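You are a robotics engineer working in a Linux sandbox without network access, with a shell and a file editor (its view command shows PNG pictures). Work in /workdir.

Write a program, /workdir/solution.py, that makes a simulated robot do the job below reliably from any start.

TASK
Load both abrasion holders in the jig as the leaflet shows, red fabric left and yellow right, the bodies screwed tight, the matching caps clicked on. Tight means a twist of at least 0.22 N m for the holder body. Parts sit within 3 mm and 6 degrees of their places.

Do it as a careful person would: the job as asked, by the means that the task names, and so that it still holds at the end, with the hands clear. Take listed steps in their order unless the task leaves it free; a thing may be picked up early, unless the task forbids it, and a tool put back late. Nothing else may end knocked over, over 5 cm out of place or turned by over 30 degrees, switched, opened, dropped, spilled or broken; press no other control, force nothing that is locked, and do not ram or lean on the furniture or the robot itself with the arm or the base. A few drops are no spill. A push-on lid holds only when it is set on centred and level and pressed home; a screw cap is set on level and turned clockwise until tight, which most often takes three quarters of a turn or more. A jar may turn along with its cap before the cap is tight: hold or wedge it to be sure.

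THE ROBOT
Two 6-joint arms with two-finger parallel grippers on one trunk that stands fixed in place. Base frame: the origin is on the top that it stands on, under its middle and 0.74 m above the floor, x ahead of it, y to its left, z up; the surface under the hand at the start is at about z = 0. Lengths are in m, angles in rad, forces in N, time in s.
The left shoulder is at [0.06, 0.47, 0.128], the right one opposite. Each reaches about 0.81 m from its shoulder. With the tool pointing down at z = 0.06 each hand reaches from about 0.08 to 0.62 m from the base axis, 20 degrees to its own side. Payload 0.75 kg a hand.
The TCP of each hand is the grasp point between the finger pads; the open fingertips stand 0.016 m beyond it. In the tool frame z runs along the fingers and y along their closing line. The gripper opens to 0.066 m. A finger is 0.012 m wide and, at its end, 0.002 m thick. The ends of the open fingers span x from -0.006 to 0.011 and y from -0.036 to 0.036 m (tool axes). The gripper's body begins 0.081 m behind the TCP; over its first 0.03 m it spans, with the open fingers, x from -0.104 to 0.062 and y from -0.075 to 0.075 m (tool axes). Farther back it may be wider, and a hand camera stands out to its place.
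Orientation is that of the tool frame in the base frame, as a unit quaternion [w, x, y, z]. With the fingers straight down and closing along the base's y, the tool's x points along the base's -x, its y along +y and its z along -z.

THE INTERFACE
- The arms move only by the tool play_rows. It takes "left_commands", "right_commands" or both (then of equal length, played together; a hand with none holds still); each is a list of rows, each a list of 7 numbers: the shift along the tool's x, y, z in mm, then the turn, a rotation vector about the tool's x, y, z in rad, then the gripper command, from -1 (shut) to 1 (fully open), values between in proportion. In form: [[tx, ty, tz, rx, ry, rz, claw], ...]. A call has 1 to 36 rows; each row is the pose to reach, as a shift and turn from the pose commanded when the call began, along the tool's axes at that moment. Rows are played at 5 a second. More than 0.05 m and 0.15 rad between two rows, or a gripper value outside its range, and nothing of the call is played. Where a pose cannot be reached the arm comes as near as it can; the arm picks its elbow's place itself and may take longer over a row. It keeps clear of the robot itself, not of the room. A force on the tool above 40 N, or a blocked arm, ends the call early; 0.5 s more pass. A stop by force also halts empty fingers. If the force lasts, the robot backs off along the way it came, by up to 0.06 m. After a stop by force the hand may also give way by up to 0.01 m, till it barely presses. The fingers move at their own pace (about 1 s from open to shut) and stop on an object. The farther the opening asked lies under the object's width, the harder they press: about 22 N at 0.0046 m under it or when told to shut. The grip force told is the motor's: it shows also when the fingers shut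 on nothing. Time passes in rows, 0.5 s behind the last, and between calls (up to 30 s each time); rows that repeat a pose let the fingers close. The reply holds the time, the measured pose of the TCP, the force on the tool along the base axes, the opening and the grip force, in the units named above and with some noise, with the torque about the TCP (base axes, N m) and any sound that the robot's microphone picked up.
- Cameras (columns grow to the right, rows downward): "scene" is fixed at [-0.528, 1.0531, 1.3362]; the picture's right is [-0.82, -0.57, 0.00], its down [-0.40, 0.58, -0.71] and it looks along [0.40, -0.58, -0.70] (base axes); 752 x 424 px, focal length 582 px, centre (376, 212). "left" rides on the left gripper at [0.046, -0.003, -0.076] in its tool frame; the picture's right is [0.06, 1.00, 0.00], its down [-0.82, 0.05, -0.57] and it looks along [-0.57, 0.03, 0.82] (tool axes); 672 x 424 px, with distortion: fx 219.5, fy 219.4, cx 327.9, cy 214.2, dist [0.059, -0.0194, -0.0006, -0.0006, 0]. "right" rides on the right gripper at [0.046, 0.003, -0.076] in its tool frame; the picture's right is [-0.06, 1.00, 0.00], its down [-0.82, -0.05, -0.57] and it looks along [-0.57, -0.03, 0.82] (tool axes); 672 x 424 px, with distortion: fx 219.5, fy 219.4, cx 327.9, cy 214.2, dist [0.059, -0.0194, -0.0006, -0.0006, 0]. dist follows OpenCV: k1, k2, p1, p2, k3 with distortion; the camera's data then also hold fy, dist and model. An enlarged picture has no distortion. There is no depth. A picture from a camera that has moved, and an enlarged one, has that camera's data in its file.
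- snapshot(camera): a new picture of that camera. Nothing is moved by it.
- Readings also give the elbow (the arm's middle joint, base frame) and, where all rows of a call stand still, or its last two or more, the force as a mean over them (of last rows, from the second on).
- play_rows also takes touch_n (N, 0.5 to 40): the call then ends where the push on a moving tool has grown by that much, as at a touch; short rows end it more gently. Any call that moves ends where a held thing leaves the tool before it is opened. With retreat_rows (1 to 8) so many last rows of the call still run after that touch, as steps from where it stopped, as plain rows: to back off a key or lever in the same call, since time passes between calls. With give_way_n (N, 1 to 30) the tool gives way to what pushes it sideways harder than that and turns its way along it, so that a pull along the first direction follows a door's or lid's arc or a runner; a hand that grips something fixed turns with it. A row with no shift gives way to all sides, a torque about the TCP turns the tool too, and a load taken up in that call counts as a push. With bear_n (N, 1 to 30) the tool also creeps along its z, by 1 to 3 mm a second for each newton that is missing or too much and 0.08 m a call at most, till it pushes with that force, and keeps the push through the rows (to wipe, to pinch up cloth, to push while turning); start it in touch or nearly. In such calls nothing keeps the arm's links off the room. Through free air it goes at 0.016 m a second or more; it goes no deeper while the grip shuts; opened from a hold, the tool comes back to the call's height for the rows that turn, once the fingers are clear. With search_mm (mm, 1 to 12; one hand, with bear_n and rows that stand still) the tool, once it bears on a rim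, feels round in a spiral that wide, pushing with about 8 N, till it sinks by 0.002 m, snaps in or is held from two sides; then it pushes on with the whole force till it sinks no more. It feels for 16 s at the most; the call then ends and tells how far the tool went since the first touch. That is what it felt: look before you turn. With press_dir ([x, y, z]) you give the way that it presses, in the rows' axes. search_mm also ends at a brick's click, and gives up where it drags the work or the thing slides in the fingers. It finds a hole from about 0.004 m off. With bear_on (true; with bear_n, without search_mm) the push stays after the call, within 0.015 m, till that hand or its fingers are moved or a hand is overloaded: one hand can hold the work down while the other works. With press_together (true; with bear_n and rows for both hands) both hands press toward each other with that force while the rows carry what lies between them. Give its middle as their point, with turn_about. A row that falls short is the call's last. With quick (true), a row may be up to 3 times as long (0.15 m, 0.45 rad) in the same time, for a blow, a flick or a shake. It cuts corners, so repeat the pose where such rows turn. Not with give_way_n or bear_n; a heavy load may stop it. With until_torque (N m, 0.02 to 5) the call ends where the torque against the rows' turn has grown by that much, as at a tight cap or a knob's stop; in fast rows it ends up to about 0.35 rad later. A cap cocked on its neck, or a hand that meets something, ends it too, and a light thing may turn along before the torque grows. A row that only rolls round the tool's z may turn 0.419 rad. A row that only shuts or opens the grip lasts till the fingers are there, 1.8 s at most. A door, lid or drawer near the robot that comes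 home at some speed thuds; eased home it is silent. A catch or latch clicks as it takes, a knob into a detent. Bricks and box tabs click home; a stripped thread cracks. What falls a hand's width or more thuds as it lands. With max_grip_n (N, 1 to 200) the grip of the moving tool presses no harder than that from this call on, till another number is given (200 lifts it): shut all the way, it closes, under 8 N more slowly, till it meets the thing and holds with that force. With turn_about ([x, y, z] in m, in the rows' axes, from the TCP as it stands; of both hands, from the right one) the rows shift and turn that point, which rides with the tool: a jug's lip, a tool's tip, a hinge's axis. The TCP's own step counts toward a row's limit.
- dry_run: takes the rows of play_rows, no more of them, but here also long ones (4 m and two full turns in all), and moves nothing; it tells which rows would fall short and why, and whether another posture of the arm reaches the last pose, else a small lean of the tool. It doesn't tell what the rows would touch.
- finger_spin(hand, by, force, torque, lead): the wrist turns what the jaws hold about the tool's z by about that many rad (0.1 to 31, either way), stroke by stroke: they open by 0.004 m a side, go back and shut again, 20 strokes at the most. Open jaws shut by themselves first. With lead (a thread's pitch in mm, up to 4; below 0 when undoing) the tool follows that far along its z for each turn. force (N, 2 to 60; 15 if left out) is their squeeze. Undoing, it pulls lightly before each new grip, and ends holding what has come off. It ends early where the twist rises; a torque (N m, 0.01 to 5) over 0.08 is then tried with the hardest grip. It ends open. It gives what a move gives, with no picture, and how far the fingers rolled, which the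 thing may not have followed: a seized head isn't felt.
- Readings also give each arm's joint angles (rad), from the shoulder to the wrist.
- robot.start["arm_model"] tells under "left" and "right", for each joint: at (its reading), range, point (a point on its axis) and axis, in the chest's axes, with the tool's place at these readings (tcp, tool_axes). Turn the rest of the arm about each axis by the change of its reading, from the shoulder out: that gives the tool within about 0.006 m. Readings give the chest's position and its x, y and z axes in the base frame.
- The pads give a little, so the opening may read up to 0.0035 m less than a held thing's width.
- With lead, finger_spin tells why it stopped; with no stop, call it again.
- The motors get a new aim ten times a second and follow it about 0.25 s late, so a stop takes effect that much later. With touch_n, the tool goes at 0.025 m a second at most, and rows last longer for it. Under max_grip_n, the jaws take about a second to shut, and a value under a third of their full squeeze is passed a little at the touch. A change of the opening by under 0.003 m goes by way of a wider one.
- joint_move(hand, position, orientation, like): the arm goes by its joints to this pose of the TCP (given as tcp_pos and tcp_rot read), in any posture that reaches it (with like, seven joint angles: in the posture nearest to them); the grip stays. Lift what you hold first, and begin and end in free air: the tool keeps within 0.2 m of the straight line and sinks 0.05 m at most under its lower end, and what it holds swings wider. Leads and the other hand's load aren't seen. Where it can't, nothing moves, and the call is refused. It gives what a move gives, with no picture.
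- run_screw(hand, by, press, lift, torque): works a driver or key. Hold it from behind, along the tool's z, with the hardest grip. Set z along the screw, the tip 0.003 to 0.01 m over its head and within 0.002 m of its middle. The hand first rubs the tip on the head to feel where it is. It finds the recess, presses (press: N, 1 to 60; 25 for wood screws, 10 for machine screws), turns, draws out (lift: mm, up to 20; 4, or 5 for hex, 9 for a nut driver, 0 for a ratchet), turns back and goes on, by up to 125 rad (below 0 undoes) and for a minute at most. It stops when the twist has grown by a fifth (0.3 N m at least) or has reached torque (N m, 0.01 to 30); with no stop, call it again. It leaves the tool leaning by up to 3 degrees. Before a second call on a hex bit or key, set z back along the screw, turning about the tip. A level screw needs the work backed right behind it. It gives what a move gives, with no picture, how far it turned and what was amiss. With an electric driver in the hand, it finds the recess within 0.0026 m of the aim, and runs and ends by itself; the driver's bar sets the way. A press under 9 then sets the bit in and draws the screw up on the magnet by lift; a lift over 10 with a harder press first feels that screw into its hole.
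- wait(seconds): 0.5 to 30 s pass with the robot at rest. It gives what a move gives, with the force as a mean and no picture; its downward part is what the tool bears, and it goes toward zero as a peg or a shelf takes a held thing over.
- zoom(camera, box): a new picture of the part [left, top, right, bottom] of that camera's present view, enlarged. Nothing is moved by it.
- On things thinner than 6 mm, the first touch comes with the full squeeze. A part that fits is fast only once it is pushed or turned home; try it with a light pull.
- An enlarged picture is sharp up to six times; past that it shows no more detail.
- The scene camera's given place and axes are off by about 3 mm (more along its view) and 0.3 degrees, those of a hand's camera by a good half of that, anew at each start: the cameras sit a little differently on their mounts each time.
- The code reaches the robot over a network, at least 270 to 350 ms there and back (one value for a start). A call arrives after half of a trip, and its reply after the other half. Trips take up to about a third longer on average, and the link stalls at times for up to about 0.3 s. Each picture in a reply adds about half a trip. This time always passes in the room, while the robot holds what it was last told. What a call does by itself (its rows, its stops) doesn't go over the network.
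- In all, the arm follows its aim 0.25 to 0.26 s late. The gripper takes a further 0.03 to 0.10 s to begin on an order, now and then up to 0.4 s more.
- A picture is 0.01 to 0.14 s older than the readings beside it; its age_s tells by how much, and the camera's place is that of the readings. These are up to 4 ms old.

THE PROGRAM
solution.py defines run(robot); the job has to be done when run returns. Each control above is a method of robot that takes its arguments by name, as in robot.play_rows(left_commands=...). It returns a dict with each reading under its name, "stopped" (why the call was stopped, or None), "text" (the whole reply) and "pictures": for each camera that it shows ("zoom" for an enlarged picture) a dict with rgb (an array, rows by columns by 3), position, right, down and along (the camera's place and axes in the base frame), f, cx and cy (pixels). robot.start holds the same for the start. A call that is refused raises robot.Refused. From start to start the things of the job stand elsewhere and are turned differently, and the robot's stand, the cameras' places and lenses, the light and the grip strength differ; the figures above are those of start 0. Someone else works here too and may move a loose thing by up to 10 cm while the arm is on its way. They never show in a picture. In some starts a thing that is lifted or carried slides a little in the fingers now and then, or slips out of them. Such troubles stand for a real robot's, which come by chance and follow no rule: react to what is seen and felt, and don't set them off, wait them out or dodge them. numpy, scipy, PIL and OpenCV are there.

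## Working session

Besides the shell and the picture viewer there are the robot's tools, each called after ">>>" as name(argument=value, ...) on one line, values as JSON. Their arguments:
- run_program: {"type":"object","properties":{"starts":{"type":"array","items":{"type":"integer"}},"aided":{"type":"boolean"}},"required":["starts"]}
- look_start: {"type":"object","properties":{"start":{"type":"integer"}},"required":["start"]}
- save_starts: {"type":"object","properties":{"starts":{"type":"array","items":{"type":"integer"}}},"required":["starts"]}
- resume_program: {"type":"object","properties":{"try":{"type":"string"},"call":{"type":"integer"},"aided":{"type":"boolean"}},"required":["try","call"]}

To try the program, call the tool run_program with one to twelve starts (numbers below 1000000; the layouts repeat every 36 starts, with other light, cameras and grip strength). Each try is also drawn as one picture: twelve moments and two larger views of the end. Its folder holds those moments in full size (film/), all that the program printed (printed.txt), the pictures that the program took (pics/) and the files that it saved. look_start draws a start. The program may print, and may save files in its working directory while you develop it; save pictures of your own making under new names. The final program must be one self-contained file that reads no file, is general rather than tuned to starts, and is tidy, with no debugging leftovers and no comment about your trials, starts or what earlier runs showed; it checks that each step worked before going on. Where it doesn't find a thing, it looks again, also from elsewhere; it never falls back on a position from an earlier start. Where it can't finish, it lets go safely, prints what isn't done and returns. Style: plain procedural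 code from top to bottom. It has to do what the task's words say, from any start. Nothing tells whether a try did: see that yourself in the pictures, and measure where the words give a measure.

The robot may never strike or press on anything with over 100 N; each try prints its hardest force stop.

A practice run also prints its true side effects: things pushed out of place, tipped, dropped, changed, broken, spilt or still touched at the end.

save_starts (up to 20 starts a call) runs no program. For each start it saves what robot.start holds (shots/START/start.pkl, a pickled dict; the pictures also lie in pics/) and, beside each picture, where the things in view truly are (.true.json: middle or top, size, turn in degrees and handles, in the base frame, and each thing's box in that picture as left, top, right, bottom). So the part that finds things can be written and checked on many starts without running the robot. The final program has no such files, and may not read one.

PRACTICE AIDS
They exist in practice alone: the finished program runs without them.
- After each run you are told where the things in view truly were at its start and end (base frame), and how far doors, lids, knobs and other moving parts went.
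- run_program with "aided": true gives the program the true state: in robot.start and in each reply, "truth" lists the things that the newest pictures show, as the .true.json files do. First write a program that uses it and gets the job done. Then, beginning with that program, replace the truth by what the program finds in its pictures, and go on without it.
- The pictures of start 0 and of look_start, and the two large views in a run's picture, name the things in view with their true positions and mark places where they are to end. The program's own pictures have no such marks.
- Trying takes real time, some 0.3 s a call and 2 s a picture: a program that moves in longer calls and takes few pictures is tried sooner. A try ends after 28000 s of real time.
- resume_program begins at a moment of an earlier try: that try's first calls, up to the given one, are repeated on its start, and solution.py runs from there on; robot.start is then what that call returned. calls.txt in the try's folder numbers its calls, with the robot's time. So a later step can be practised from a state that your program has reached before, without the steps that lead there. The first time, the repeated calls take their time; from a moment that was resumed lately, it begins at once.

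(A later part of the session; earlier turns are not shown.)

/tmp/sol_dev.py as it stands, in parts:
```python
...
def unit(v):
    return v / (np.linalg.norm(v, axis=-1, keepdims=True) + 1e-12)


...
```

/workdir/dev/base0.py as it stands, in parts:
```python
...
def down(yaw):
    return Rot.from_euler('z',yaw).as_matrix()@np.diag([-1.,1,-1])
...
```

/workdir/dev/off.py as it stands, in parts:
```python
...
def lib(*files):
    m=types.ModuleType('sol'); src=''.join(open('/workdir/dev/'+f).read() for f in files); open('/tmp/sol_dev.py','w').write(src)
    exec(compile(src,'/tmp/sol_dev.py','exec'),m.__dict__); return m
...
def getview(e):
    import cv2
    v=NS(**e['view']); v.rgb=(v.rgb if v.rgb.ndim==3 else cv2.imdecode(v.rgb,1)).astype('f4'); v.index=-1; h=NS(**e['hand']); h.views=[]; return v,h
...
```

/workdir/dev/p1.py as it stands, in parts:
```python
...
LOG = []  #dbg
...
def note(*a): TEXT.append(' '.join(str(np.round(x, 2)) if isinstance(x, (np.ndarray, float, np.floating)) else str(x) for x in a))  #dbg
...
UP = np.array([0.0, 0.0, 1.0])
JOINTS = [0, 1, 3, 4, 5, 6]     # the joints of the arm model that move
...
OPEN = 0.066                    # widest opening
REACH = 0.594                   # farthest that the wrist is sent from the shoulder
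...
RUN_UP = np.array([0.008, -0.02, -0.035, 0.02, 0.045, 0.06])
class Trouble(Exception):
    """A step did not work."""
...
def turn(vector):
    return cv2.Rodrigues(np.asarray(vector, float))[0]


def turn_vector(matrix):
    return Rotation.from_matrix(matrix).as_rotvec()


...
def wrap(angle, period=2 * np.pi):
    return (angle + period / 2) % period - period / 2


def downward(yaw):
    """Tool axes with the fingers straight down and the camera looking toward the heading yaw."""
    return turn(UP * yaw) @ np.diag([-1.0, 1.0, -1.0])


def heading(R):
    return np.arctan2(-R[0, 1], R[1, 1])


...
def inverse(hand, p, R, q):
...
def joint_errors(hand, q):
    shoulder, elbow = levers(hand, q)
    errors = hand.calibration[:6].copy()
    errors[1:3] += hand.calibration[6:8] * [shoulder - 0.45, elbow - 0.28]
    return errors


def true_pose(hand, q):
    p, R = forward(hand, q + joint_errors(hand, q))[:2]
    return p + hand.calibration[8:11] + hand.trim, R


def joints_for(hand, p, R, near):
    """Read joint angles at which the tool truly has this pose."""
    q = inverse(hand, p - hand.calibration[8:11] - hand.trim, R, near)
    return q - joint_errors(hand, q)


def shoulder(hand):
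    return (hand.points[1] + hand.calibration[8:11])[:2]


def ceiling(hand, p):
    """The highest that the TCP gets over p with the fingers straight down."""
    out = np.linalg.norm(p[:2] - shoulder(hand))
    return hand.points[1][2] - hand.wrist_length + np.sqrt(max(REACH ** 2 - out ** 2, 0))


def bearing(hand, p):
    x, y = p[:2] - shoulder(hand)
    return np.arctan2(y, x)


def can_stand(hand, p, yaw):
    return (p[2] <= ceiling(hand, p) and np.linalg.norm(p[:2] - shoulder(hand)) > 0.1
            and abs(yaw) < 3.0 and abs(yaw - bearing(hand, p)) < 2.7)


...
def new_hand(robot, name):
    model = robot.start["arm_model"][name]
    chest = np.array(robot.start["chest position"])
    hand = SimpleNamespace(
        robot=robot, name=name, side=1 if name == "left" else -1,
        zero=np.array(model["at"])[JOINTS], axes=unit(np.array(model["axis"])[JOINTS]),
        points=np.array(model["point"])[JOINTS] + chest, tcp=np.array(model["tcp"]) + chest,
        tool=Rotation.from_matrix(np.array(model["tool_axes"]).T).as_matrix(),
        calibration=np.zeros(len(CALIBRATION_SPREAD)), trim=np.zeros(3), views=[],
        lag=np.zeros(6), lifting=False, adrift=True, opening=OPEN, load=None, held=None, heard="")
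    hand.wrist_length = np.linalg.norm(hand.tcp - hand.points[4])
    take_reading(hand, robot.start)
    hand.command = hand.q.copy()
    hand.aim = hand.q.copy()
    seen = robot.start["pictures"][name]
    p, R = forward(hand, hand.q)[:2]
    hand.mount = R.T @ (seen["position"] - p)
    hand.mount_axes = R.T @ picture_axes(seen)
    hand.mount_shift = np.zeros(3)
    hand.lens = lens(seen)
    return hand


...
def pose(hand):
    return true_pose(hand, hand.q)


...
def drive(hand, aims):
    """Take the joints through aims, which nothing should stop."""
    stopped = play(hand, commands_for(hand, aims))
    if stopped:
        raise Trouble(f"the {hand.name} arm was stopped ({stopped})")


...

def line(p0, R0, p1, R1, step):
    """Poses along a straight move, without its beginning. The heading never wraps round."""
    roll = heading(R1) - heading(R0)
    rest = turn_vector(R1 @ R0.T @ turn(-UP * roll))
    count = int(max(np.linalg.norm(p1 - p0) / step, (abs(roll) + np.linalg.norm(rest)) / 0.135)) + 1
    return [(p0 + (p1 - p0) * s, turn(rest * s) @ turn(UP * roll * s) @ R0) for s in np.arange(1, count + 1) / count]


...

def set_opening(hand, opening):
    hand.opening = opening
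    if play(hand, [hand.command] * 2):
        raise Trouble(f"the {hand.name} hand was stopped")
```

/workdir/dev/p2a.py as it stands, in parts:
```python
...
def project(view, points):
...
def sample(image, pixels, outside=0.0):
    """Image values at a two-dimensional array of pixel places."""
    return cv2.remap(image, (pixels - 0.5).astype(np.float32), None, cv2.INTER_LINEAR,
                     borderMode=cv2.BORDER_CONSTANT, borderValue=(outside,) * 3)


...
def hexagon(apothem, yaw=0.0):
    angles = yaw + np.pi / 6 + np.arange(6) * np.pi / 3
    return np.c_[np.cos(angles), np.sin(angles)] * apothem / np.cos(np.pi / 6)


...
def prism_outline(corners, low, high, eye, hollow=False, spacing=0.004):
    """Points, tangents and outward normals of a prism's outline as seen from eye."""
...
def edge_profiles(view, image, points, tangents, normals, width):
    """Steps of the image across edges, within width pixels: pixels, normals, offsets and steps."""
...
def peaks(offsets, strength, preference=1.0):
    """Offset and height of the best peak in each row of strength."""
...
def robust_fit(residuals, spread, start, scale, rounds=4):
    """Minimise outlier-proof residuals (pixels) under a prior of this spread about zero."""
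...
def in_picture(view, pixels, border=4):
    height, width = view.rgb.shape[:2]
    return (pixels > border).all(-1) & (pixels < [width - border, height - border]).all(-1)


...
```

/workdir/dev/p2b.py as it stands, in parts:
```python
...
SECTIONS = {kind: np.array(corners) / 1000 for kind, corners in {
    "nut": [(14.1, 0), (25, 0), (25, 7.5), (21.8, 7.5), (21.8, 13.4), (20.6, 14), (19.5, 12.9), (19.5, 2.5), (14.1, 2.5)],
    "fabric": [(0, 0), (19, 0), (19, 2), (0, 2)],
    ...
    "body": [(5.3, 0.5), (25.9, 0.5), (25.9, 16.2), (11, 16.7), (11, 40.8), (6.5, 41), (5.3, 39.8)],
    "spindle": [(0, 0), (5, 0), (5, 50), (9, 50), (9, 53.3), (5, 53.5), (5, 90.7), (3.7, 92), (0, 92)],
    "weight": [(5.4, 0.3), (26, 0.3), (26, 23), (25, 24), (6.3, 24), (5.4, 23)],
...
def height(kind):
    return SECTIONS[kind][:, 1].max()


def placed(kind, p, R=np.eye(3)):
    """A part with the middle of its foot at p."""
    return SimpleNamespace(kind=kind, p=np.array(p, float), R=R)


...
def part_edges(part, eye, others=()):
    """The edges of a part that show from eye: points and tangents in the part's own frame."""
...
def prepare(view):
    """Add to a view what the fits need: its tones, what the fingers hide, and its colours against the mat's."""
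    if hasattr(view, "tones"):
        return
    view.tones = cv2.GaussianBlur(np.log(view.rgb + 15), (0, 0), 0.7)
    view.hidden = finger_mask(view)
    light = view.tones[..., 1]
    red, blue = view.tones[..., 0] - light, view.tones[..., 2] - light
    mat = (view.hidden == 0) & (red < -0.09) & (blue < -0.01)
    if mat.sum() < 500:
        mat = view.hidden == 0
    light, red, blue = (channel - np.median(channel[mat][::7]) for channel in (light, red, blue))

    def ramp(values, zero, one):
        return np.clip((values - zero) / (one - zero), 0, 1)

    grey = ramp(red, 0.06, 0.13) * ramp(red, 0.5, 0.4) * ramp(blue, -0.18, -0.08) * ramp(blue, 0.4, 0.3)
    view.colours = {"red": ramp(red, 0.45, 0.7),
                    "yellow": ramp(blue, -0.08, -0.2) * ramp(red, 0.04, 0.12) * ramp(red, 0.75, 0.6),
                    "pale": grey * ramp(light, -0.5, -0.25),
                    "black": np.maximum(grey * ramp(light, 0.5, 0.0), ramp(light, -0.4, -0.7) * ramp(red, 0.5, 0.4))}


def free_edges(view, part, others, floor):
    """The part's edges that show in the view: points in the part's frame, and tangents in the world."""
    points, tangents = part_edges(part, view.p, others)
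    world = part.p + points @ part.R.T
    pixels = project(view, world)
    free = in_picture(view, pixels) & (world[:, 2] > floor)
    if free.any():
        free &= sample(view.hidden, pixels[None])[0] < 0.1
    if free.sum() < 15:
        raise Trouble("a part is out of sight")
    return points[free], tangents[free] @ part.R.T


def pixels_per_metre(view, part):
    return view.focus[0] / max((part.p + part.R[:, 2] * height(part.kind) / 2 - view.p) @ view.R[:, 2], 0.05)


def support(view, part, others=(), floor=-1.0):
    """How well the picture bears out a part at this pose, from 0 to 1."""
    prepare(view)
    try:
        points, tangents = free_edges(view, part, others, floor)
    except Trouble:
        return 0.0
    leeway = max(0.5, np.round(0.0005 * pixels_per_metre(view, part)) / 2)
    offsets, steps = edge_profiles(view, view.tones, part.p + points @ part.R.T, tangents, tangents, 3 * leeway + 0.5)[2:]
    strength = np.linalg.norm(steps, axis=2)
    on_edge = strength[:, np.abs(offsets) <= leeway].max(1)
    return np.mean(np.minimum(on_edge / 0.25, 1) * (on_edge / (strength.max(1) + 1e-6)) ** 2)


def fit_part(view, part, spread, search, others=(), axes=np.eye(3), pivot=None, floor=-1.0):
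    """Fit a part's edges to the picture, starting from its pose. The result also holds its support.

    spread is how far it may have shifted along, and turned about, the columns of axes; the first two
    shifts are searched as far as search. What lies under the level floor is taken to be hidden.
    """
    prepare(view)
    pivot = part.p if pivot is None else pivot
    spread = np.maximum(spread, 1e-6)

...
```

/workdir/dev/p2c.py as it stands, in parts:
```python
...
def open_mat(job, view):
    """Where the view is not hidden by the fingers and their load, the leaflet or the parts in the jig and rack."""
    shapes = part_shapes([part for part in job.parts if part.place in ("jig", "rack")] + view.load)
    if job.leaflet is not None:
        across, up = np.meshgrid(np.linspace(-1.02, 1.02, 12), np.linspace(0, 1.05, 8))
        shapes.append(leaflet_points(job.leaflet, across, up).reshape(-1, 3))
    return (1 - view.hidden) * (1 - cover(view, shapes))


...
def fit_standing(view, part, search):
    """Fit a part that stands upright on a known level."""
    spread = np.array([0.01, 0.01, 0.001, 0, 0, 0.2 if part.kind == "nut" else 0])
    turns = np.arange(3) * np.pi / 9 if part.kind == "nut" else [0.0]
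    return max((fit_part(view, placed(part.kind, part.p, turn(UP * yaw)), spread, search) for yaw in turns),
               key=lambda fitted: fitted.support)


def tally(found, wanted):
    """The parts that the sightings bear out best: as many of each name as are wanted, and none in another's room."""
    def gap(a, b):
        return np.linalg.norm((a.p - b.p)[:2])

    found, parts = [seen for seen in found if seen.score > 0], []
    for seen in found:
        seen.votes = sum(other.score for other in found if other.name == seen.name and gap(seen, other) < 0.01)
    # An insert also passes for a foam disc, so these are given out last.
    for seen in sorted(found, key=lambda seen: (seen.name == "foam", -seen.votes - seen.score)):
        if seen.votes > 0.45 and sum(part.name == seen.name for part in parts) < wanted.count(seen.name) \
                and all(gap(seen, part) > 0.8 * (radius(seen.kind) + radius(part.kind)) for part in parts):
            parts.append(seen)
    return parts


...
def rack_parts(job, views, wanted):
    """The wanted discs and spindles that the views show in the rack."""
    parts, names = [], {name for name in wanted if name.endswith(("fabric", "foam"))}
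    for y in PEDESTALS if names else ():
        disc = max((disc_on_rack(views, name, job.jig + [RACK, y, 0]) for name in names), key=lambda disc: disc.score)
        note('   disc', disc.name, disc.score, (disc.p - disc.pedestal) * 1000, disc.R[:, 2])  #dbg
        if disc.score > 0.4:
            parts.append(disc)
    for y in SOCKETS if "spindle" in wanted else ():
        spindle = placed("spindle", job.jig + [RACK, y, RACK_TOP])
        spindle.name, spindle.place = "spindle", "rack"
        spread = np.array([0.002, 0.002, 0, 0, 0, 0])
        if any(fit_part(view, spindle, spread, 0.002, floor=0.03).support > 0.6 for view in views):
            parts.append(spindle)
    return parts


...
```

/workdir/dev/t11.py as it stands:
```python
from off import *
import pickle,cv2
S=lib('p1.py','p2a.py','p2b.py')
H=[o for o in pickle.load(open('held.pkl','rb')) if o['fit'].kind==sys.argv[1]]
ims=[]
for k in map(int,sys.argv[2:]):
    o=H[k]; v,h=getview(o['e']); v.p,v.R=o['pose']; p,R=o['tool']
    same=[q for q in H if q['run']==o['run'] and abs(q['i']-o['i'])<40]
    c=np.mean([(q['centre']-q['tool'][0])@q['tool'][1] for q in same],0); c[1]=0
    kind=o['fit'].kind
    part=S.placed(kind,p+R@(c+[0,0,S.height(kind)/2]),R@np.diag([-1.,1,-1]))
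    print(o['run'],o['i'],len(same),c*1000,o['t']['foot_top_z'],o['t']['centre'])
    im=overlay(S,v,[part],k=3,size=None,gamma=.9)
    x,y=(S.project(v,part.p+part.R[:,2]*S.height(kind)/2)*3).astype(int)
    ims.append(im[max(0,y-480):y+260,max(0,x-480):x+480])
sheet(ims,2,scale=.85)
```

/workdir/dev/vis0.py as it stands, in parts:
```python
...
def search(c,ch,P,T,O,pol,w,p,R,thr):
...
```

```bash
cd /workdir/dev; mkdir -p old1; cp p*.py old1/
python - <<'EOF'
import re
def sub(s,a,b,n=1):
    assert s.count(a)>=1,(a,)
    if n==1: assert s.count(a)==1,(a,s.count(a))
    return s.replace(a,b)
s=open('p1.py').read()
s=sub(s,'''def downward(yaw):
    """Tool axes with the fingers straight down and the camera looking toward the heading yaw."""
    return turn(UP * yaw) @ np.diag([-1.0, 1.0, -1.0])


def heading(R):
    return np.arctan2(-R[0, 1], R[1, 1])
''','''def downward(yaw, lean=0.0):
    """Tool axes with the camera looking toward the heading yaw, and the fingers down or leaning toward it."""
    return turn(UP * yaw) @ np.diag([-1.0, 1.0, -1.0]) @ turn([0, -lean, 0])


def heading(R):
    return np.arctan2(-R[0, 1], R[1, 1])


def leaning(R):
    return np.arctan2(-R[2, 0], -R[2, 2])
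''')
s=sub(s,'''    q = inverse(hand, p - hand.calibration[8:11] - hand.trim, R, near)
    return q - joint_errors(hand, q)
''','''    q = inverse(hand, p - hand.calibration[8:11] - hand.trim, R, near)
    q = q - joint_errors(hand, q)
    if (q < hand.ranges[:, 0]).any() or (q > hand.ranges[:, 1]).any():
        raise Trouble("a pose is beyond a joint's range")
    return q
''')
s=sub(s,'''def ceiling(hand, p):
    """The highest that the TCP gets over p with the fingers straight down."""
    out = np.linalg.norm(p[:2] - shoulder(hand))
    return hand.points[1][2] - hand.wrist_length + np.sqrt(max(REACH ** 2 - out ** 2, 0))
''','''def ceiling(hand, p, R=downward(0)):
    """The highest that the TCP gets over p with these tool axes."""
    fingers = R[:, 2] * hand.wrist_length
    out = np.linalg.norm((p - fingers)[:2] - shoulder(hand))
    return hand.points[1][2] + fingers[2] + np.sqrt(REACH ** 2 - out ** 2) if out < REACH else -1.0
''')
s=sub(s,'''def can_stand(hand, p, yaw):
    return (p[2] <= ceiling(hand, p) and np.linalg.norm(p[:2] - shoulder(hand)) > 0.1
            and abs(yaw) < 3.0 and abs(yaw - bearing(hand, p)) < 2.7)
''','''def unwrapped(hand, p, R):
    """The heading of a pose, counted as the wrist's last joint has to turn for it."""
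    return bearing(hand, p) + wrap(heading(R) - bearing(hand, p))


def can_stand(hand, p, R):
    return (p[2] <= ceiling(hand, p, R) and np.linalg.norm(p[:2] - shoulder(hand)) > 0.1
            and abs(unwrapped(hand, p, R) - bearing(hand, p)) < 2.8)
''')
s=sub(s,'''        points=np.array(model["point"])[JOINTS] + chest, tcp=np.array(model["tcp"]) + chest,
''','''        ranges=np.array(model["range"])[JOINTS],
        points=np.array(model["point"])[JOINTS] + chest, tcp=np.array(model["tcp"]) + chest,
''')
s=sub(s,'''opening=OPEN, load=None, held=None, heard="")''','''opening=OPEN, heard="",
        load=None, held=None, gripped=None, lean=0.0)''')
i=s.index('def line(p0'); j=s.index('def set_opening')
s=s[:i]+'''def line(hand, p0, R0, p1, R1, step):
    """Poses along a straight move, without its beginning."""
    roll = unwrapped(hand, p1, R1) - unwrapped(hand, p0, R0)
    rest = turn_vector(R1 @ R0.T @ turn(-UP * roll))
    count = int(max(np.linalg.norm(p1 - p0) / step, (abs(roll) + np.linalg.norm(rest)) / 0.135)) + 1
    return [(p0 + (p1 - p0) * s, turn(rest * s) @ turn(UP * roll * s) @ R0) for s in np.arange(1, count + 1) / count]


def aims_for(hand, poses):
    aims = [hand.aim]
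    for p, R in poses:
        aims.append(joints_for(hand, p, R, aims[-1]))
    return aims[1:]


def aimed_pose(hand):
    return true_pose(hand, hand.aim)


def move(hand, p, R, step=0.03):
    """Move the tool in a straight line."""
    aims = aims_for(hand, line(hand, *aimed_pose(hand), p, R, step))
    drive(hand, aims + aims[-1:] * 2)


def settle(hand, p, R, across, tries=5, point=np.zeros(3), lead=None):
    """Approach a pose from above again and again, learning the joints' lag, until this point of the tool is in place.

    The aims in lead are passed through first.
    """
    aims = aims_for(hand, line(hand, *aimed_pose(hand), p + UP * 0.008, R, 0.012)) if lead is None else lead
    goal = joints_for(hand, p, R, aims[-1])
    for attempt in range(tries):
        drive(hand, aims + [goal + RUN_UP * share for share in (1, 1, 0.65, 0.35, 0.12, 0, 0)])
        aims = []
        at, axes = pose(hand)
        error, twist = at + axes @ point - p - R @ point, turn_vector(axes @ R.T)
        note('   settle', attempt, error * 1000, (hand.q - goal) * 1000, hand.lag * 1000)  #dbg
        miss, limit = np.linalg.norm(error), across * (1 + 0.25 * attempt)
        if miss > 0.03:
            hand.command, hand.aim, hand.lag, hand.adrift = hand.q.copy(), hand.q.copy(), np.zeros(6), True
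            raise Trouble(f"the {hand.name} arm fell short")
        done = (np.linalg.norm(error[:2]) < limit and abs(error[2]) < limit + 0.0006
                and np.linalg.norm(twist[:2]) < 0.008 + 10 * limit and abs(twist[2]) < 0.008 + 10 * limit)
        if done and across < 0.002:
            return
        hand.lag = hand.lag + (hand.q - goal) * (0.9 if miss > 0.005 else 0.5 if attempt < 2 else 0.35)
        if done:
            return
    if miss > 0.004 + 2 * across:
        raise Trouble(f"the {hand.name} arm does not come to rest where it is sent")


'''+s[j:]
open('p1.py','w').write(s)

s=open('p2b.py').read()
i=s.index('    "nut": [(14.1'); j=s.index('    "spindle": [(0, 0)')
s=s[:i]+'''    "nut": [(14.3, 0), (25, 0), (25, 8), (22, 8), (22, 13), (20.4, 13.9), (19.6, 13), (19.6, 2.4), (14.3, 2)],
    "fabric": [(0, 0.3), (18.9, 0.3), (18.9, 1.8), (0, 1.8)],
    "foam": [(0, 0.4), (18.9, 0.4), (18.9, 3.9), (0, 3.9)],
    "insert": [(0, 0.4), (19.1, 0.4), (19.1, 5.7), (18.25, 6.7), (6, 6.7), (6, 16.4), (4.65, 18.4), (0, 18.4)],
    "body": [(5.1, 1.4), (25.7, 1.4), (25.7, 15.3), (10.9, 16.1), (10.9, 40.4), (6.1, 41), (5.1, 39.9)],
'''+s[j:]
s=sub(s,'''    view.colours = {"red"''','''    view.brass = ramp(view.tones[..., 0] - view.tones[..., 2], 0.15, 0.45)
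    view.colours = {"red"''')
i=s.index('def free_edges'); 
s=s[:i]+'''def free_edges(view, part, others, floor):
    """The part's edges that show in the view: points in the part's frame, and tangents in the world."""
    points, tangents = part_edges(part, view.p, others)
    world = part.p + points @ part.R.T
    pixels = project(view, world)
    free = in_picture(view, pixels) & (world[:, 2] > floor)
    if free.any():
        free &= sample(view.hidden, pixels[None])[0] < 0.1
    return points[free], tangents[free] @ part.R.T


def centre(part):
    return part.p + part.R[:, 2] * height(part.kind) / 2


def pixels_per_metre(view, part):
    return view.focus[0] / max((centre(part) - view.p) @ view.R[:, 2], 0.05)


def support(views, part, others=(), floor=-1.0):
    """How well the pictures bear out a part at this pose, from 0 to 1."""
    matches = []
    for view in views:
        points, tangents = free_edges(view, part, others, floor)
        if len(points):
            leeway = max(0.5, np.round(0.0005 * pixels_per_metre(view, part)) / 2)
            offsets, steps = edge_profiles(view, view.tones, part.p + points @ part.R.T, tangents, tangents,
                                           3 * leeway + 0.5)[2:]
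            strength = np.linalg.norm(steps, axis=2)
            on_edge = strength[:, np.abs(offsets) <= leeway].max(1)
            matches += list(np.minimum(on_edge / 0.25, 1) * (on_edge / (strength.max(1) + 1e-6)) ** 2)
    return np.mean(matches) if len(matches) >= 15 else 0.0


def turn_of_flats(views, nut):
    """By how much a nut has to be turned about its axis for its hexagon to match the brass in the pictures."""
    def match(yaw):
        total = 0.0
        for view in views:
            points, _, normals = prism_outline(hexagon(0.025, yaw), 0, 0.008, (view.p - nut.p) @ nut.R, spacing=0.002)
            sides = points + normals * np.array([-0.0012, -0.0005, 0.0005, 0.0012])[:, None, None]
            pixels = project(view, nut.p + sides @ nut.R.T)
            total += ([1, 1, -1, -1] @ sample(view.brass, pixels) * (sample(view.hidden, pixels) < 0.1).all(0)).sum()
        return total

    rough = max(np.arange(-10, 10) * np.pi / 60, key=match)
    return max(rough + np.arange(-4, 5) * 0.01, key=match)


def fit_part(views, part, spread, search, others=(), axes=np.eye(3), pivot=None, floor=-1.0):
    """Fit a part's edges to the pictures, starting from its pose. The result also holds its support.

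    spread is how far it may have shifted along, and turned about, the columns of axes; the first two
    shifts are searched as far as search. What lies under the level floor is taken to be hidden.
    """
    for view in views:
        prepare(view)
    pivot = centre(part) if pivot is None else pivot
    spread = np.maximum(spread, 1e-6)
    x, spin = np.zeros(6), np.eye(3)
    scale = np.mean([pixels_per_metre(view, part) for view in views])

    def moved(x):
        R = turn(axes @ x[3:])
        return placed(part.kind, pivot + R @ (part.p - pivot) + axes @ x[:3], R @ part.R @ spin)

    def profiles(x, width):
        start, edges, strengths = moved(x), [], []
        for view in views:
            points, tangents = free_edges(view, start, others, floor)
            if len(points):
                pixels, across, offsets, steps = edge_profiles(view, view.tones, start.p + points @ start.R.T,
                                                               tangents, tangents, width)
                edges.append((view, points, pixels, across))
                strengths.append(np.linalg.norm(steps, axis=2))
        if sum(map(len, strengths)) < 15:
            raise Trouble("a part is out of sight")

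        def shifts(x):
            at = moved(x)
            return np.concatenate([((project(view, at.p + points @ at.R.T) - pixels) * across).sum(1)
                                   for view, points, pixels, across in edges])

        return offsets, np.concatenate(strengths), shifts

    try:
        for reach in (search, search / 3):
            offsets, strength, shifts = profiles(x, int(np.clip(1.8 * reach * scale, 3, 120)))
            slope = np.stack([shifts(x + 1e-4 * np.eye(6)[i]) / 1e-4 for i in (0, 1)])
            strength = cv2.GaussianBlur(np.minimum(strength, 0.35), (0, 1), max(0.5, reach * scale / 7))
            grid = np.stack(np.meshgrid(*[np.linspace(-reach, reach, 29)] * 2), -1).reshape(-1, 2)
            columns = np.clip(np.rint((grid @ slope - offsets[0]) * 2).astype(int), 0, len(offsets) - 1)
            scores = strength[np.arange(len(strength)), columns].mean(1)
            x[:2] += grid[(scores * (1 - 0.02 * (((x[:2] + grid) / spread[:2]) ** 2).sum(1))).argmax()]
        if part.kind == "nut":
            spin = turn(UP * turn_of_flats(views, moved(x)))
        for width in (0.0009, 0.0006, 0.0004):
            width = max(1.5, np.round(width * scale * 2) / 2)
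            offsets, strength, shifts = profiles(x, width)
            offset, peak = peaks(offsets, strength, np.exp(-(offsets[1:-1] / width) ** 2))
            x = robust_fit(lambda x: (shifts(x) - offset)[peak > 0.07], spread, x, width / 3, 2)[0]
    except Trouble:
        x = np.zeros(6)
    fitted = moved(x)
    fitted.support = support(views, fitted, others, floor)
    fitted.x = x  #dbg
    for view in views:  #dbg
        if view.index >= 0: LOG[view.index].setdefault('fits', []).append(dict(start=placed(part.kind, part.p, part.R), fit=fitted, pose=(view.p, view.R), tool=view.tool, args=(spread, search, [placed(o.kind, o.p, o.R) for o in others], axes, pivot, floor)))  #dbg
    return fitted
'''
open('p2b.py','w').write(s)

s=open('p2c.py').read()
i=s.index('    spread = np.array([0.01, 0.01, 0.001, 0, 0, 0.2'); j=s.index('def tally')
s=s[:i]+'''    return fit_part([view], placed(part.kind, part.p), np.array([0.01, 0.01, 0.001, 0, 0, 0.02]), search)


'''+s[j:]
s=sub(s,'fit_part(view, spindle,','fit_part([view], spindle,')
s=sub(s,'''if part.place in ("jig", "rack")] + view.load)''','''if part.place in ("jig", "rack", "loose")] + view.load)''')
s=sub(s,'''the leaflet or the parts in the jig and rack."""''','''the leaflet or the parts that are off the mat."""''')
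open('p2c.py','w').write(s)
EOF
cat > t12.py <<'EOF'
"""held benchmark"""
from off import *
import pickle,time
S=lib('p1.py','p2a.py','p2b.py')
H=pickle.load(open('held.pkl','rb')); rng=np.random.default_rng(0); E={}
for o in H[int(sys.argv[1])::2]:
    kind=o['fit'].kind
    if o['t']['tilt']>8: continue
    v,h=getview(o['e']); v.p,v.R=o['pose']; v.tool=p,R=o['tool']
    same=[q for q in H if q['run']==o['run'] and abs(q['i']-o['i'])<14 and q['e']['hand']['name']==o['e']['hand']['name']]
    c=np.mean([(q['centre']-q['tool'][0])@q['tool'][1] for q in same],0); c[1]=0
    opt=dict(axes=R[:,[0,2,1]],pivot=p+R[:,2]*S.TIP); res=[]
    for slide in (0,1):
        d=rng.normal(size=3)*[.001,0,.0006]+slide*rng.uniform(-1,1,3)*[.011,0,.004]
        e=S.placed(kind,p+R@(c+d+[0,0,S.height(kind)/2]),R@np.diag([-1.,1,-1]))
        close=S.fit_part([v],e,np.array([.0015,.0006,.0003,.01,.01,.015]),.003,**opt)
        loose=S.fit_part([v],e,np.array([.008,.005,.0003,.01,.01,.08]),.012,**opt)
        loose=S.fit_part([v],loose,np.array([.003,.003,.0003,.01,.01,.05]),.003,**opt)
        f=loose if loose.support>close.support+.08 else close
        err=(S.centre(f)-p)@R-c; yaw=np.degrees(S.wrap(np.arctan2(f.R[1,0],f.R[0,0])-np.radians(o['t']['yaw']-30),np.pi/3))*(kind=='nut')
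        E.setdefault((kind,slide),[]).append([*err*1000,yaw,f.support,f is loose])
for k in sorted(E):
    A=np.array(E[k]); print(k,len(A),'med',np.round(np.median(A,0),2),'p90',np.round(np.percentile(np.abs(A[:,:4]),90,0),1),'bad',(np.abs(A[:,:3]).max(1)>2).sum(),'badsup',np.round(A[np.abs(A[:,:3]).max(1)>2,4],2),'minsup',A[np.abs(A[:,:3]).max(1)<2,4].min().round(2))
EOF
python t12.py 0 > /tmp/b1.txt 2>&1 & python t12.py 1 > /tmp/b2.txt 2>&1; wait; cat /tmp/b1.txt /tmp/b2.txt; python -c "
import pickle;s=pickle.load(open('/workdir/shots/0/start.pkl','rb'));print(s['arm_model']['left']['range'],s['arm_model']['right']['range'])"
```

```text
('body', 0) 16 med [ 0.09 -0.12  0.1   0.    0.82  0.  ] p90 [0.3 0.6 0.5 0. ] bad 0 badsup [] minsup 0.8
('body', 1) 16 med [ 0.04 -0.1   0.11  0.    0.82  1.  ] p90 [0.3 0.6 0.5 0. ] bad 0 badsup [] minsup 0.79
('fabric', 0) 15 med [-0.05 -0.    0.38  0.    0.97  0.  ] p90 [0.4 0.5 0.7 0. ] bad 0 badsup [] minsup 0.88
('fabric', 1) 15 med [-0.08 -0.    0.6   0.    0.97  1.  ] p90 [0.5 0.5 0.9 0. ] bad 0 badsup [] minsup 0.89
('foam', 0) 12 med [-0.19  0.    0.44  0.    0.75  0.  ] p90 [0.7 0.5 0.8 0. ] bad 0 badsup [] minsup 0.72
('foam', 1) 12 med [-0.12 -0.07  0.73  0.    0.76  1.  ] p90 [9.8 0.4 1.8 0. ] bad 2 badsup [0.37 0.67] minsup 0.74
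('insert', 0) 21 med [-0.14 -0.04 -0.34  0.    0.74  0.  ] p90 [1.9 0.5 4.2 0. ] bad 5 badsup [0.65 0.69 0.59 0.65 0.7 ] minsup 0.53
('insert', 1) 21 med [ 0.76 -0.06 -1.16  0.    0.69  1.  ] p90 [3.6 0.4 4.3 0. ] bad 11 badsup [0.55 0.65 0.69 0.69 0.52 0.63 0.7  0.57 0.61 0.58 0.57] minsup 0.55
('nut', 0) 29 med [-0.27  0.32  0.21 -0.09  0.76  0.  ] p90 [0.4 0.5 0.5 0.7] bad 0 badsup [] minsup 0.66
('nut', 1) 29 med [-0.2   0.34  0.22 -0.05  0.75  1.  ] p90 [0.5 0.6 0.6 0.5] bad 1 badsup [0.39] minsup 0.67
('body', 0) 13 med [-0.05 -0.07  0.14  0.    0.82  0.  ] p90 [0.3 0.6 0.6 0. ] bad 0 badsup [] minsup 0.76
('body', 1) 13 med [ 0.02 -0.06  0.07  0.    0.82  1.  ] p90 [0.3 0.7 0.7 0. ] bad 0 badsup [] minsup 0.73
('fabric', 0) 12 med [-0.01 -0.02  0.33  0.    0.93  0.  ] p90 [0.2 0.5 0.9 0. ] bad 0 badsup [] minsup 0.9
('fabric', 1) 12 med [-0.06 -0.01  0.53  0.    0.94  1.  ] p90 [0.3 0.5 0.8 0. ] bad 0 badsup [] minsup 0.89
('foam', 0) 11 med [-0.2  -0.02  0.57  0.    0.75  0.  ] p90 [0.5 0.4 0.8 0. ] bad 0 badsup [] minsup 0.73
('foam', 1) 11 med [-0.17 -0.02  0.87  0.    0.76  1.  ] p90 [0.3 0.4 1.7 0. ] bad 1 badsup [0.71] minsup 0.73
('insert', 0) 23 med [-0.18 -0.04 -0.51  0.    0.75  0.  ] p90 [1.7 0.6 3.  0. ] bad 6 badsup [0.65 0.63 0.78 0.68 0.65 0.62] minsup 0.54
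('insert', 1) 23 med [ 1.56  0.04 -2.43  0.    0.67  1.  ] p90 [2.3 0.6 3.2 0. ] bad 16 badsup [0.53 0.45 0.7  0.66 0.61 0.6  0.33 0.64 0.67 0.72 0.68 0.65 0.63 0.64 0.58 0.69] minsup 0.72
('nut', 0) 29 med [-0.22  0.14  0.21 -0.03  0.75  0.  ] p90 [0.5 0.5 0.4 0.5] bad 0 badsup [] minsup 0.67
('nut', 1) 29 med [-0.25  0.32  0.23 -0.07  0.75  1.  ] p90 [0.5 0.6 0.4 0.4] bad 0 badsup [] minsup 0.67
[[-3.05433, 3.05433], [-1.81514, 1.22173], [0.0, 0.0], [0.03491, 3.10669], [-3.05433, 3.05433], [-1.8326, 2.19911], [-3.05433, 3.05433]] [[-3.05433, 3.05433], [-1.81514, 1.22173], [0.0, 0.0], [0.03491, 3.10669], [-3.05433, 3.05433], [-1.8326, 2.19911], [-3.05433, 3.05433]]
```

```bash
cd /workdir/dev; python - <<'EOF'
s=open('t12.py').read()
s=s.replace("        loose=S.fit_part([v],loose,np.array([.003,.003,.0003,.01,.01,.05]),.003,**opt)\n","""        ray=S.unit(S.centre(loose)-v.p)
        loose=max((S.fit_part([v],S.placed(kind,loose.p+ray*k,loose.R),np.array([.001,.001,.0003,.01,.01,.04]),.001,**opt) for k in (-.004,-.002,0,.002,.004)),key=lambda f:f.support)
        if kind=='insert' and len(sys.argv)>2 and np.abs((S.centre(loose if loose.support>close.support+.08 else close)-p)@R-c).max()>.002: print(o['run'],o['i'],slide,np.round(d*1000,1),round(close.support,2),np.round(((S.centre(close)-p)@R-c)*1000,1),round(loose.support,2),np.round(((S.centre(loose)-p)@R-c)*1000,1),o['t']['tilt'])
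""").replace("    if o['t']['tilt']>8: continue","    if o['t']['tilt']>8 or kind not in('insert','foam'): continue")
open('t12.py','w').write(s)
EOF
python t12.py 0 v > /tmp/b1.txt 2>&1 & python t12.py 1 > /tmp/b2.txt 2>&1; wait; cat /tmp/b1.txt /tmp/b2.txt
```

```text
015_start4 250 0 [-1.3  0.   0.3] 0.55 [ 0.9  0.1 -0.4] 0.65 [ 2.  -0.3 -4.4] 0
015_start4 250 1 [9.8 0.  3.5] 0.3 [12.   0.   3.7] 0.53 [ 2.7 -0.   0.9] 0
015_start4 260 1 [ 9.3 -0.   2.4] 0.32 [8.  0.1 1.5] 0.43 [10.6 -0.1 -3.2] 1
015_start4 286 0 [0.8 0.  0. ] 0.44 [ 2.4 -0.  -0.4] 0.62 [ 3.3 -0.2 -5.8] 2
015_start4 286 1 [ 5.4  0.  -2. ] 0.48 [ 2.6  0.1 -2.6] 0.63 [ 3.3 -0.2 -5.8] 2
015_start4 299 1 [-4.4  0.  -3.5] 0.42 [-0.6  0.1 -2.7] 0.66 [ 0.8  0.1 -4.3] 2
015_start4 317 0 [ 0.3 -0.  -1.1] 0.7 [ 0.8  0.1 -2.4] 0.74 [ 1.5  0.1 -6. ] 2
015_start4 317 1 [9.5 0.  2.4] 0.33 [8.6 0.1 2.2] 0.43 [ 5.4 -0.1  1.2] 2
015_start4 327 0 [ 0.3  0.  -0.7] 0.66 [ 1.4 -0.  -2. ] 0.65 [ 1.6 -0.  -2.6] 1
015_start4 327 1 [ 7.9  0.  -0.2] 0.34 [ 8.4 -0.1 -1.2] 0.65 [ 1.6 -0.  -2.7] 1
015_start4 339 1 [ 8.5 -0.  -3.8] 0.38 [ 8.4 -0.2 -4.4] 0.56 [ 3.3  0.4 -6.5] 2
015_start4 410 1 [9.2 0.  2.9] 0.31 [ 9.8 -0.   1.7] 0.39 [10.1  0.3 -0.9] 1
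015_start12 211 1 [13.3  0.  -0.4] 0.3 [11.9  0.   0.6] 0.38 [10.4 -0.  -3.7] 0
('foam', 0) 12 med [-0.3   0.01  1.29  0.    0.81  0.5 ] p90 [0.6 0.6 2.5 0. ] bad 3 badsup [0.84 0.86 0.84] minsup 0.74
('foam', 1) 12 med [-0.26 -0.    2.07  0.    0.82  1.  ] p90 [3.2 0.4 3.6 0. ] bad 9 badsup [0.69 0.84 0.53 0.79 0.81 0.88 0.83 0.86 0.84] minsup 0.73
('insert', 0) 21 med [-0.23 -0.07 -0.41  0.    0.76  0.  ] p90 [1.4 0.5 2.4 0. ] bad 4 badsup [0.65 0.62 0.7  0.66] minsup 0.58
('insert', 1) 21 med [-0.   -0.06 -0.16  0.    0.72  1.  ] p90 [10.1  0.5  4.3  0. ] bad 9 badsup [0.53 0.43 0.63 0.66 0.43 0.65 0.56 0.39 0.3 ] minsup 0.71
('foam', 0) 11 med [-0.25  0.01  1.81  0.    0.82  1.  ] p90 [0.6 0.5 2.4 0. ] bad 5 badsup [0.86 0.85 0.87 0.82 0.84] minsup 0.68
('foam', 1) 11 med [-0.24  0.01  2.06  0.    0.83  1.  ] p90 [10.1  0.5 14.2  0. ] bad 8 badsup [0.6  0.86 0.83 0.83 0.58 0.88 0.82 0.83] minsup 0.74
('insert', 0) 23 med [-0.19 -0.04 -0.41  0.    0.75  0.  ] p90 [1.  0.6 1.8 0. ] bad 1 badsup [0.62] minsup 0.54
('insert', 1) 23 med [-0.04 -0.04 -0.74  0.    0.75  1.  ] p90 [7.7 0.7 4.2 0. ] bad 8 badsup [0.55 0.36 0.71 0.4  0.6  0.65 0.39 0.51] minsup 0.72
```

```bash
cd /workdir/dev; python - <<'EOF'
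import pickle
H=[o for o in pickle.load(open('held.pkl','rb')) if o['fit'].kind=='insert']
print([(k,o['i']) for k,o in enumerate(H) if o['run']=='015_start4'][:12])
EOF
python t11.py insert 6 11
```

```text
[(5, 244), (6, 250), (7, 255), (8, 260), (9, 266), (10, 271), (11, 282), (12, 286), (13, 291), (14, 299), (15, 306), (16, 317)]
015_start4 250 8 [ 4.2636781   0.         13.93107189] [0.024, 0.043] [0.262, 0.012, 0.034]
015_start4 282 13 [ 4.21922636  0.         13.89570104] [0.023, 0.042] [0.262, 0.014, 0.033]
```

View /tmp/m.png

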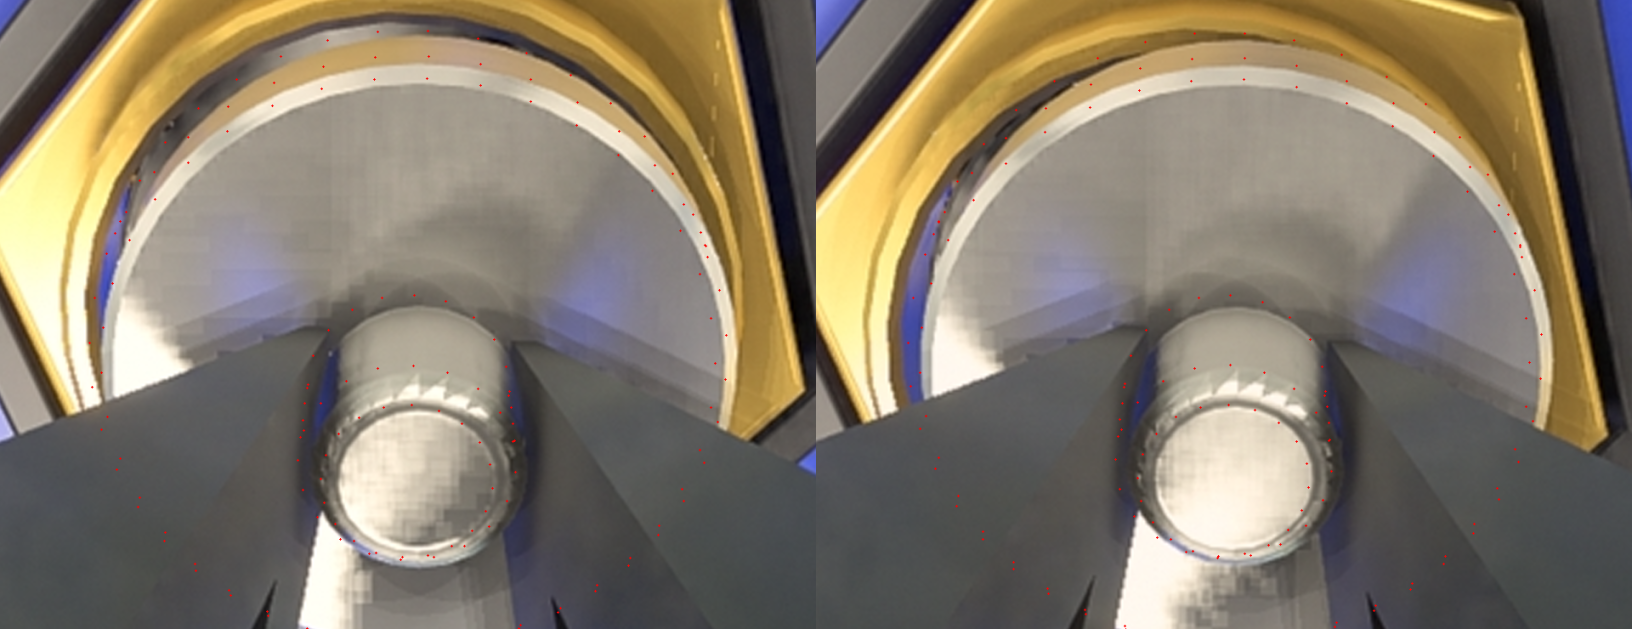

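```bash
cd /workdir/dev; python - <<'EOF'
s=open('p2b.py').read()
a=s.index("            slope = np.stack([shifts"); b=s.index("        if part.kind == \"nut\":\n            spin")
s=s[:a]+'''            slope = np.stack([shifts(x + 1e-4 * np.eye(6)[i]) / 1e-4 for i in range(3)])
            strength = cv2.GaussianBlur(np.minimum(strength, 0.35), (0, 1), max(0.5, reach * scale / 7))
            counts = np.minimum(3 * spread[:3] / reach, 1) * [12, 12, 6]
            grid = np.stack(np.meshgrid(*[np.arange(-int(n), int(n) + 1) * reach / 12 for n in counts]), -1).reshape(-1, 3)
            columns = np.clip(np.rint((grid @ slope - offsets[0]) * 2).astype(int), 0, len(offsets) - 1)
            scores = strength[np.arange(len(strength)), columns].mean(1)
            x[:3] += grid[(scores * (1 - 0.02 * (((x[:3] + grid) / spread[:3]) ** 2).sum(1))).argmax()]
'''+s[b:]
s=s.replace('''the columns of axes; the first two
    shifts are searched as far as search.''','''the columns of axes; the shifts are
    searched as far as search.''')
open('p2b.py','w').write(s)
s=open('t12.py').read()
s=s.replace('[.0015,.0006,.0003,','[.0015,.0006,.0006,').replace('[.008,.005,.0003,','[.008,zs,.0006,').replace('[.001,.001,.0003,','[.001,min(zs,.001),.0005,').replace("res=[]","zs=.0006 if kind in('foam','fabric') else .005").replace("[.011,0,.004]","[.011,0,.8*zs]").replace("for k in (-.004,-.002,0,.002,.004))","for k in ((0,) if zs<.001 else(-.003,0,.003)))").replace(" or kind not in('insert','foam')","")
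open('t12.py','w').write(s)
EOF
time (python t12.py 0 v > /tmp/b1.txt 2>&1 & python t12.py 1 > /tmp/b2.txt 2>&1; wait); cat /tmp/b1.txt /tmp/b2.txt | cut -c1-170
```

```text
015_start0 223 1 [ 9.3 -0.   2.4] 0.32 [11.4  0.1  1.7] 0.55 [ 3.6 -0.3  4.6] 0
015_start4 286 1 [8.3 0.  1.6] 0.53 [ 4.5 -0.2  1.3] 0.59 [3.7 0.4 4.2] 2
015_start4 378 1 [ 4.4  0.  -0.3] 0.43 [ 6.5 -1.2 -0.4] 0.42 [10.2 -0.3 -3.5] 0
015_start4 438 1 [ 7.8  0.  -3.3] 0.44 [ 6.1  0.5 -3.7] 0.61 [ 2.  -0.3 -3.1] 1
('body', 0) 16 med [ 0.04 -0.12  0.12  0.    0.82  0.  ] p90 [0.2 0.6 0.5 0. ] bad 0 badsup [] minsup 0.8
('body', 1) 16 med [ 0.13 -0.11  0.07  0.    0.82  1.  ] p90 [0.4 0.6 0.6 0. ] bad 0 badsup [] minsup 0.74
('fabric', 0) 15 med [-0.07 -0.    0.37  0.    0.97  0.  ] p90 [0.4 0.5 0.7 0. ] bad 0 badsup [] minsup 0.88
('fabric', 1) 15 med [-0.06 -0.    0.47  0.    0.97  0.  ] p90 [0.4 0.5 0.8 0. ] bad 0 badsup [] minsup 0.89
('foam', 0) 12 med [-0.19  0.    0.44  0.    0.76  0.  ] p90 [0.3 0.6 0.6 0. ] bad 0 badsup [] minsup 0.71
('foam', 1) 12 med [-0.1  -0.01  0.62  0.    0.77  1.  ] p90 [0.3 0.5 1.6 0. ] bad 1 badsup [0.39] minsup 0.74
('insert', 0) 21 med [-0.39  0.09 -0.12  0.    0.8   0.  ] p90 [0.6 0.7 0.4 0. ] bad 0 badsup [] minsup 0.71
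('insert', 1) 21 med [-0.23 -0.05 -0.06  0.    0.8   1.  ] p90 [3.6 0.7 1.4 0. ] bad 4 badsup [0.55 0.53 0.43 0.61] minsup 0.75
('nut', 0) 29 med [-0.22  0.35  0.2  -0.06  0.76  0.  ] p90 [0.4 0.6 0.5 0.5] bad 0 badsup [] minsup 0.68
('nut', 1) 29 med [-0.19  0.36 -0.02  0.02  0.77  1.  ] p90 [0.5 0.6 0.7 0.6] bad 1 badsup [0.38] minsup 0.68
('body', 0) 13 med [ 0.04 -0.07  0.11  0.    0.83  0.  ] p90 [0.3 0.7 0.5 0. ] bad 0 badsup [] minsup 0.76
('body', 1) 13 med [ 0.08 -0.07 -0.01  0.    0.83  1.  ] p90 [0.4 0.8 0.7 0. ] bad 0 badsup [] minsup 0.72
('fabric', 0) 12 med [-0.01 -0.01  0.32  0.    0.93  0.  ] p90 [0.2 0.5 0.8 0. ] bad 0 badsup [] minsup 0.91
('fabric', 1) 12 med [-0.06 -0.02  0.48  0.    0.94  0.5 ] p90 [0.3 0.5 0.7 0. ] bad 0 badsup [] minsup 0.91
('foam', 0) 11 med [-0.16 -0.02  0.57  0.    0.75  0.  ] p90 [0.4 0.5 0.8 0. ] bad 0 badsup [] minsup 0.73
('foam', 1) 11 med [-0.17 -0.01  0.7   0.    0.75  1.  ] p90 [0.3 0.5 1.3 0. ] bad 0 badsup [] minsup 0.73
('insert', 0) 23 med [-0.35  0.09 -0.23  0.    0.8   0.  ] p90 [0.6 0.7 0.5 0. ] bad 0 badsup [] minsup 0.72
('insert', 1) 23 med [-0.23 -0.04 -0.22  0.    0.79  1.  ] p90 [1.3 0.7 1.3 0. ] bad 3 badsup [0.52 0.33 0.68] minsup 0.71
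('nut', 0) 29 med [-0.23  0.33  0.21  0.    0.75  0.  ] p90 [0.5 0.6 0.4 0.5] bad 0 badsup [] minsup 0.68
('nut', 1) 29 med [-0.21  0.33  0.09  0.02  0.76  1.  ] p90 [0.5 0.6 0.4 0.5] bad 0 badsup [] minsup 0.68
real	2m16.750s
user	4m0.284s
sys	0m10.997s
```

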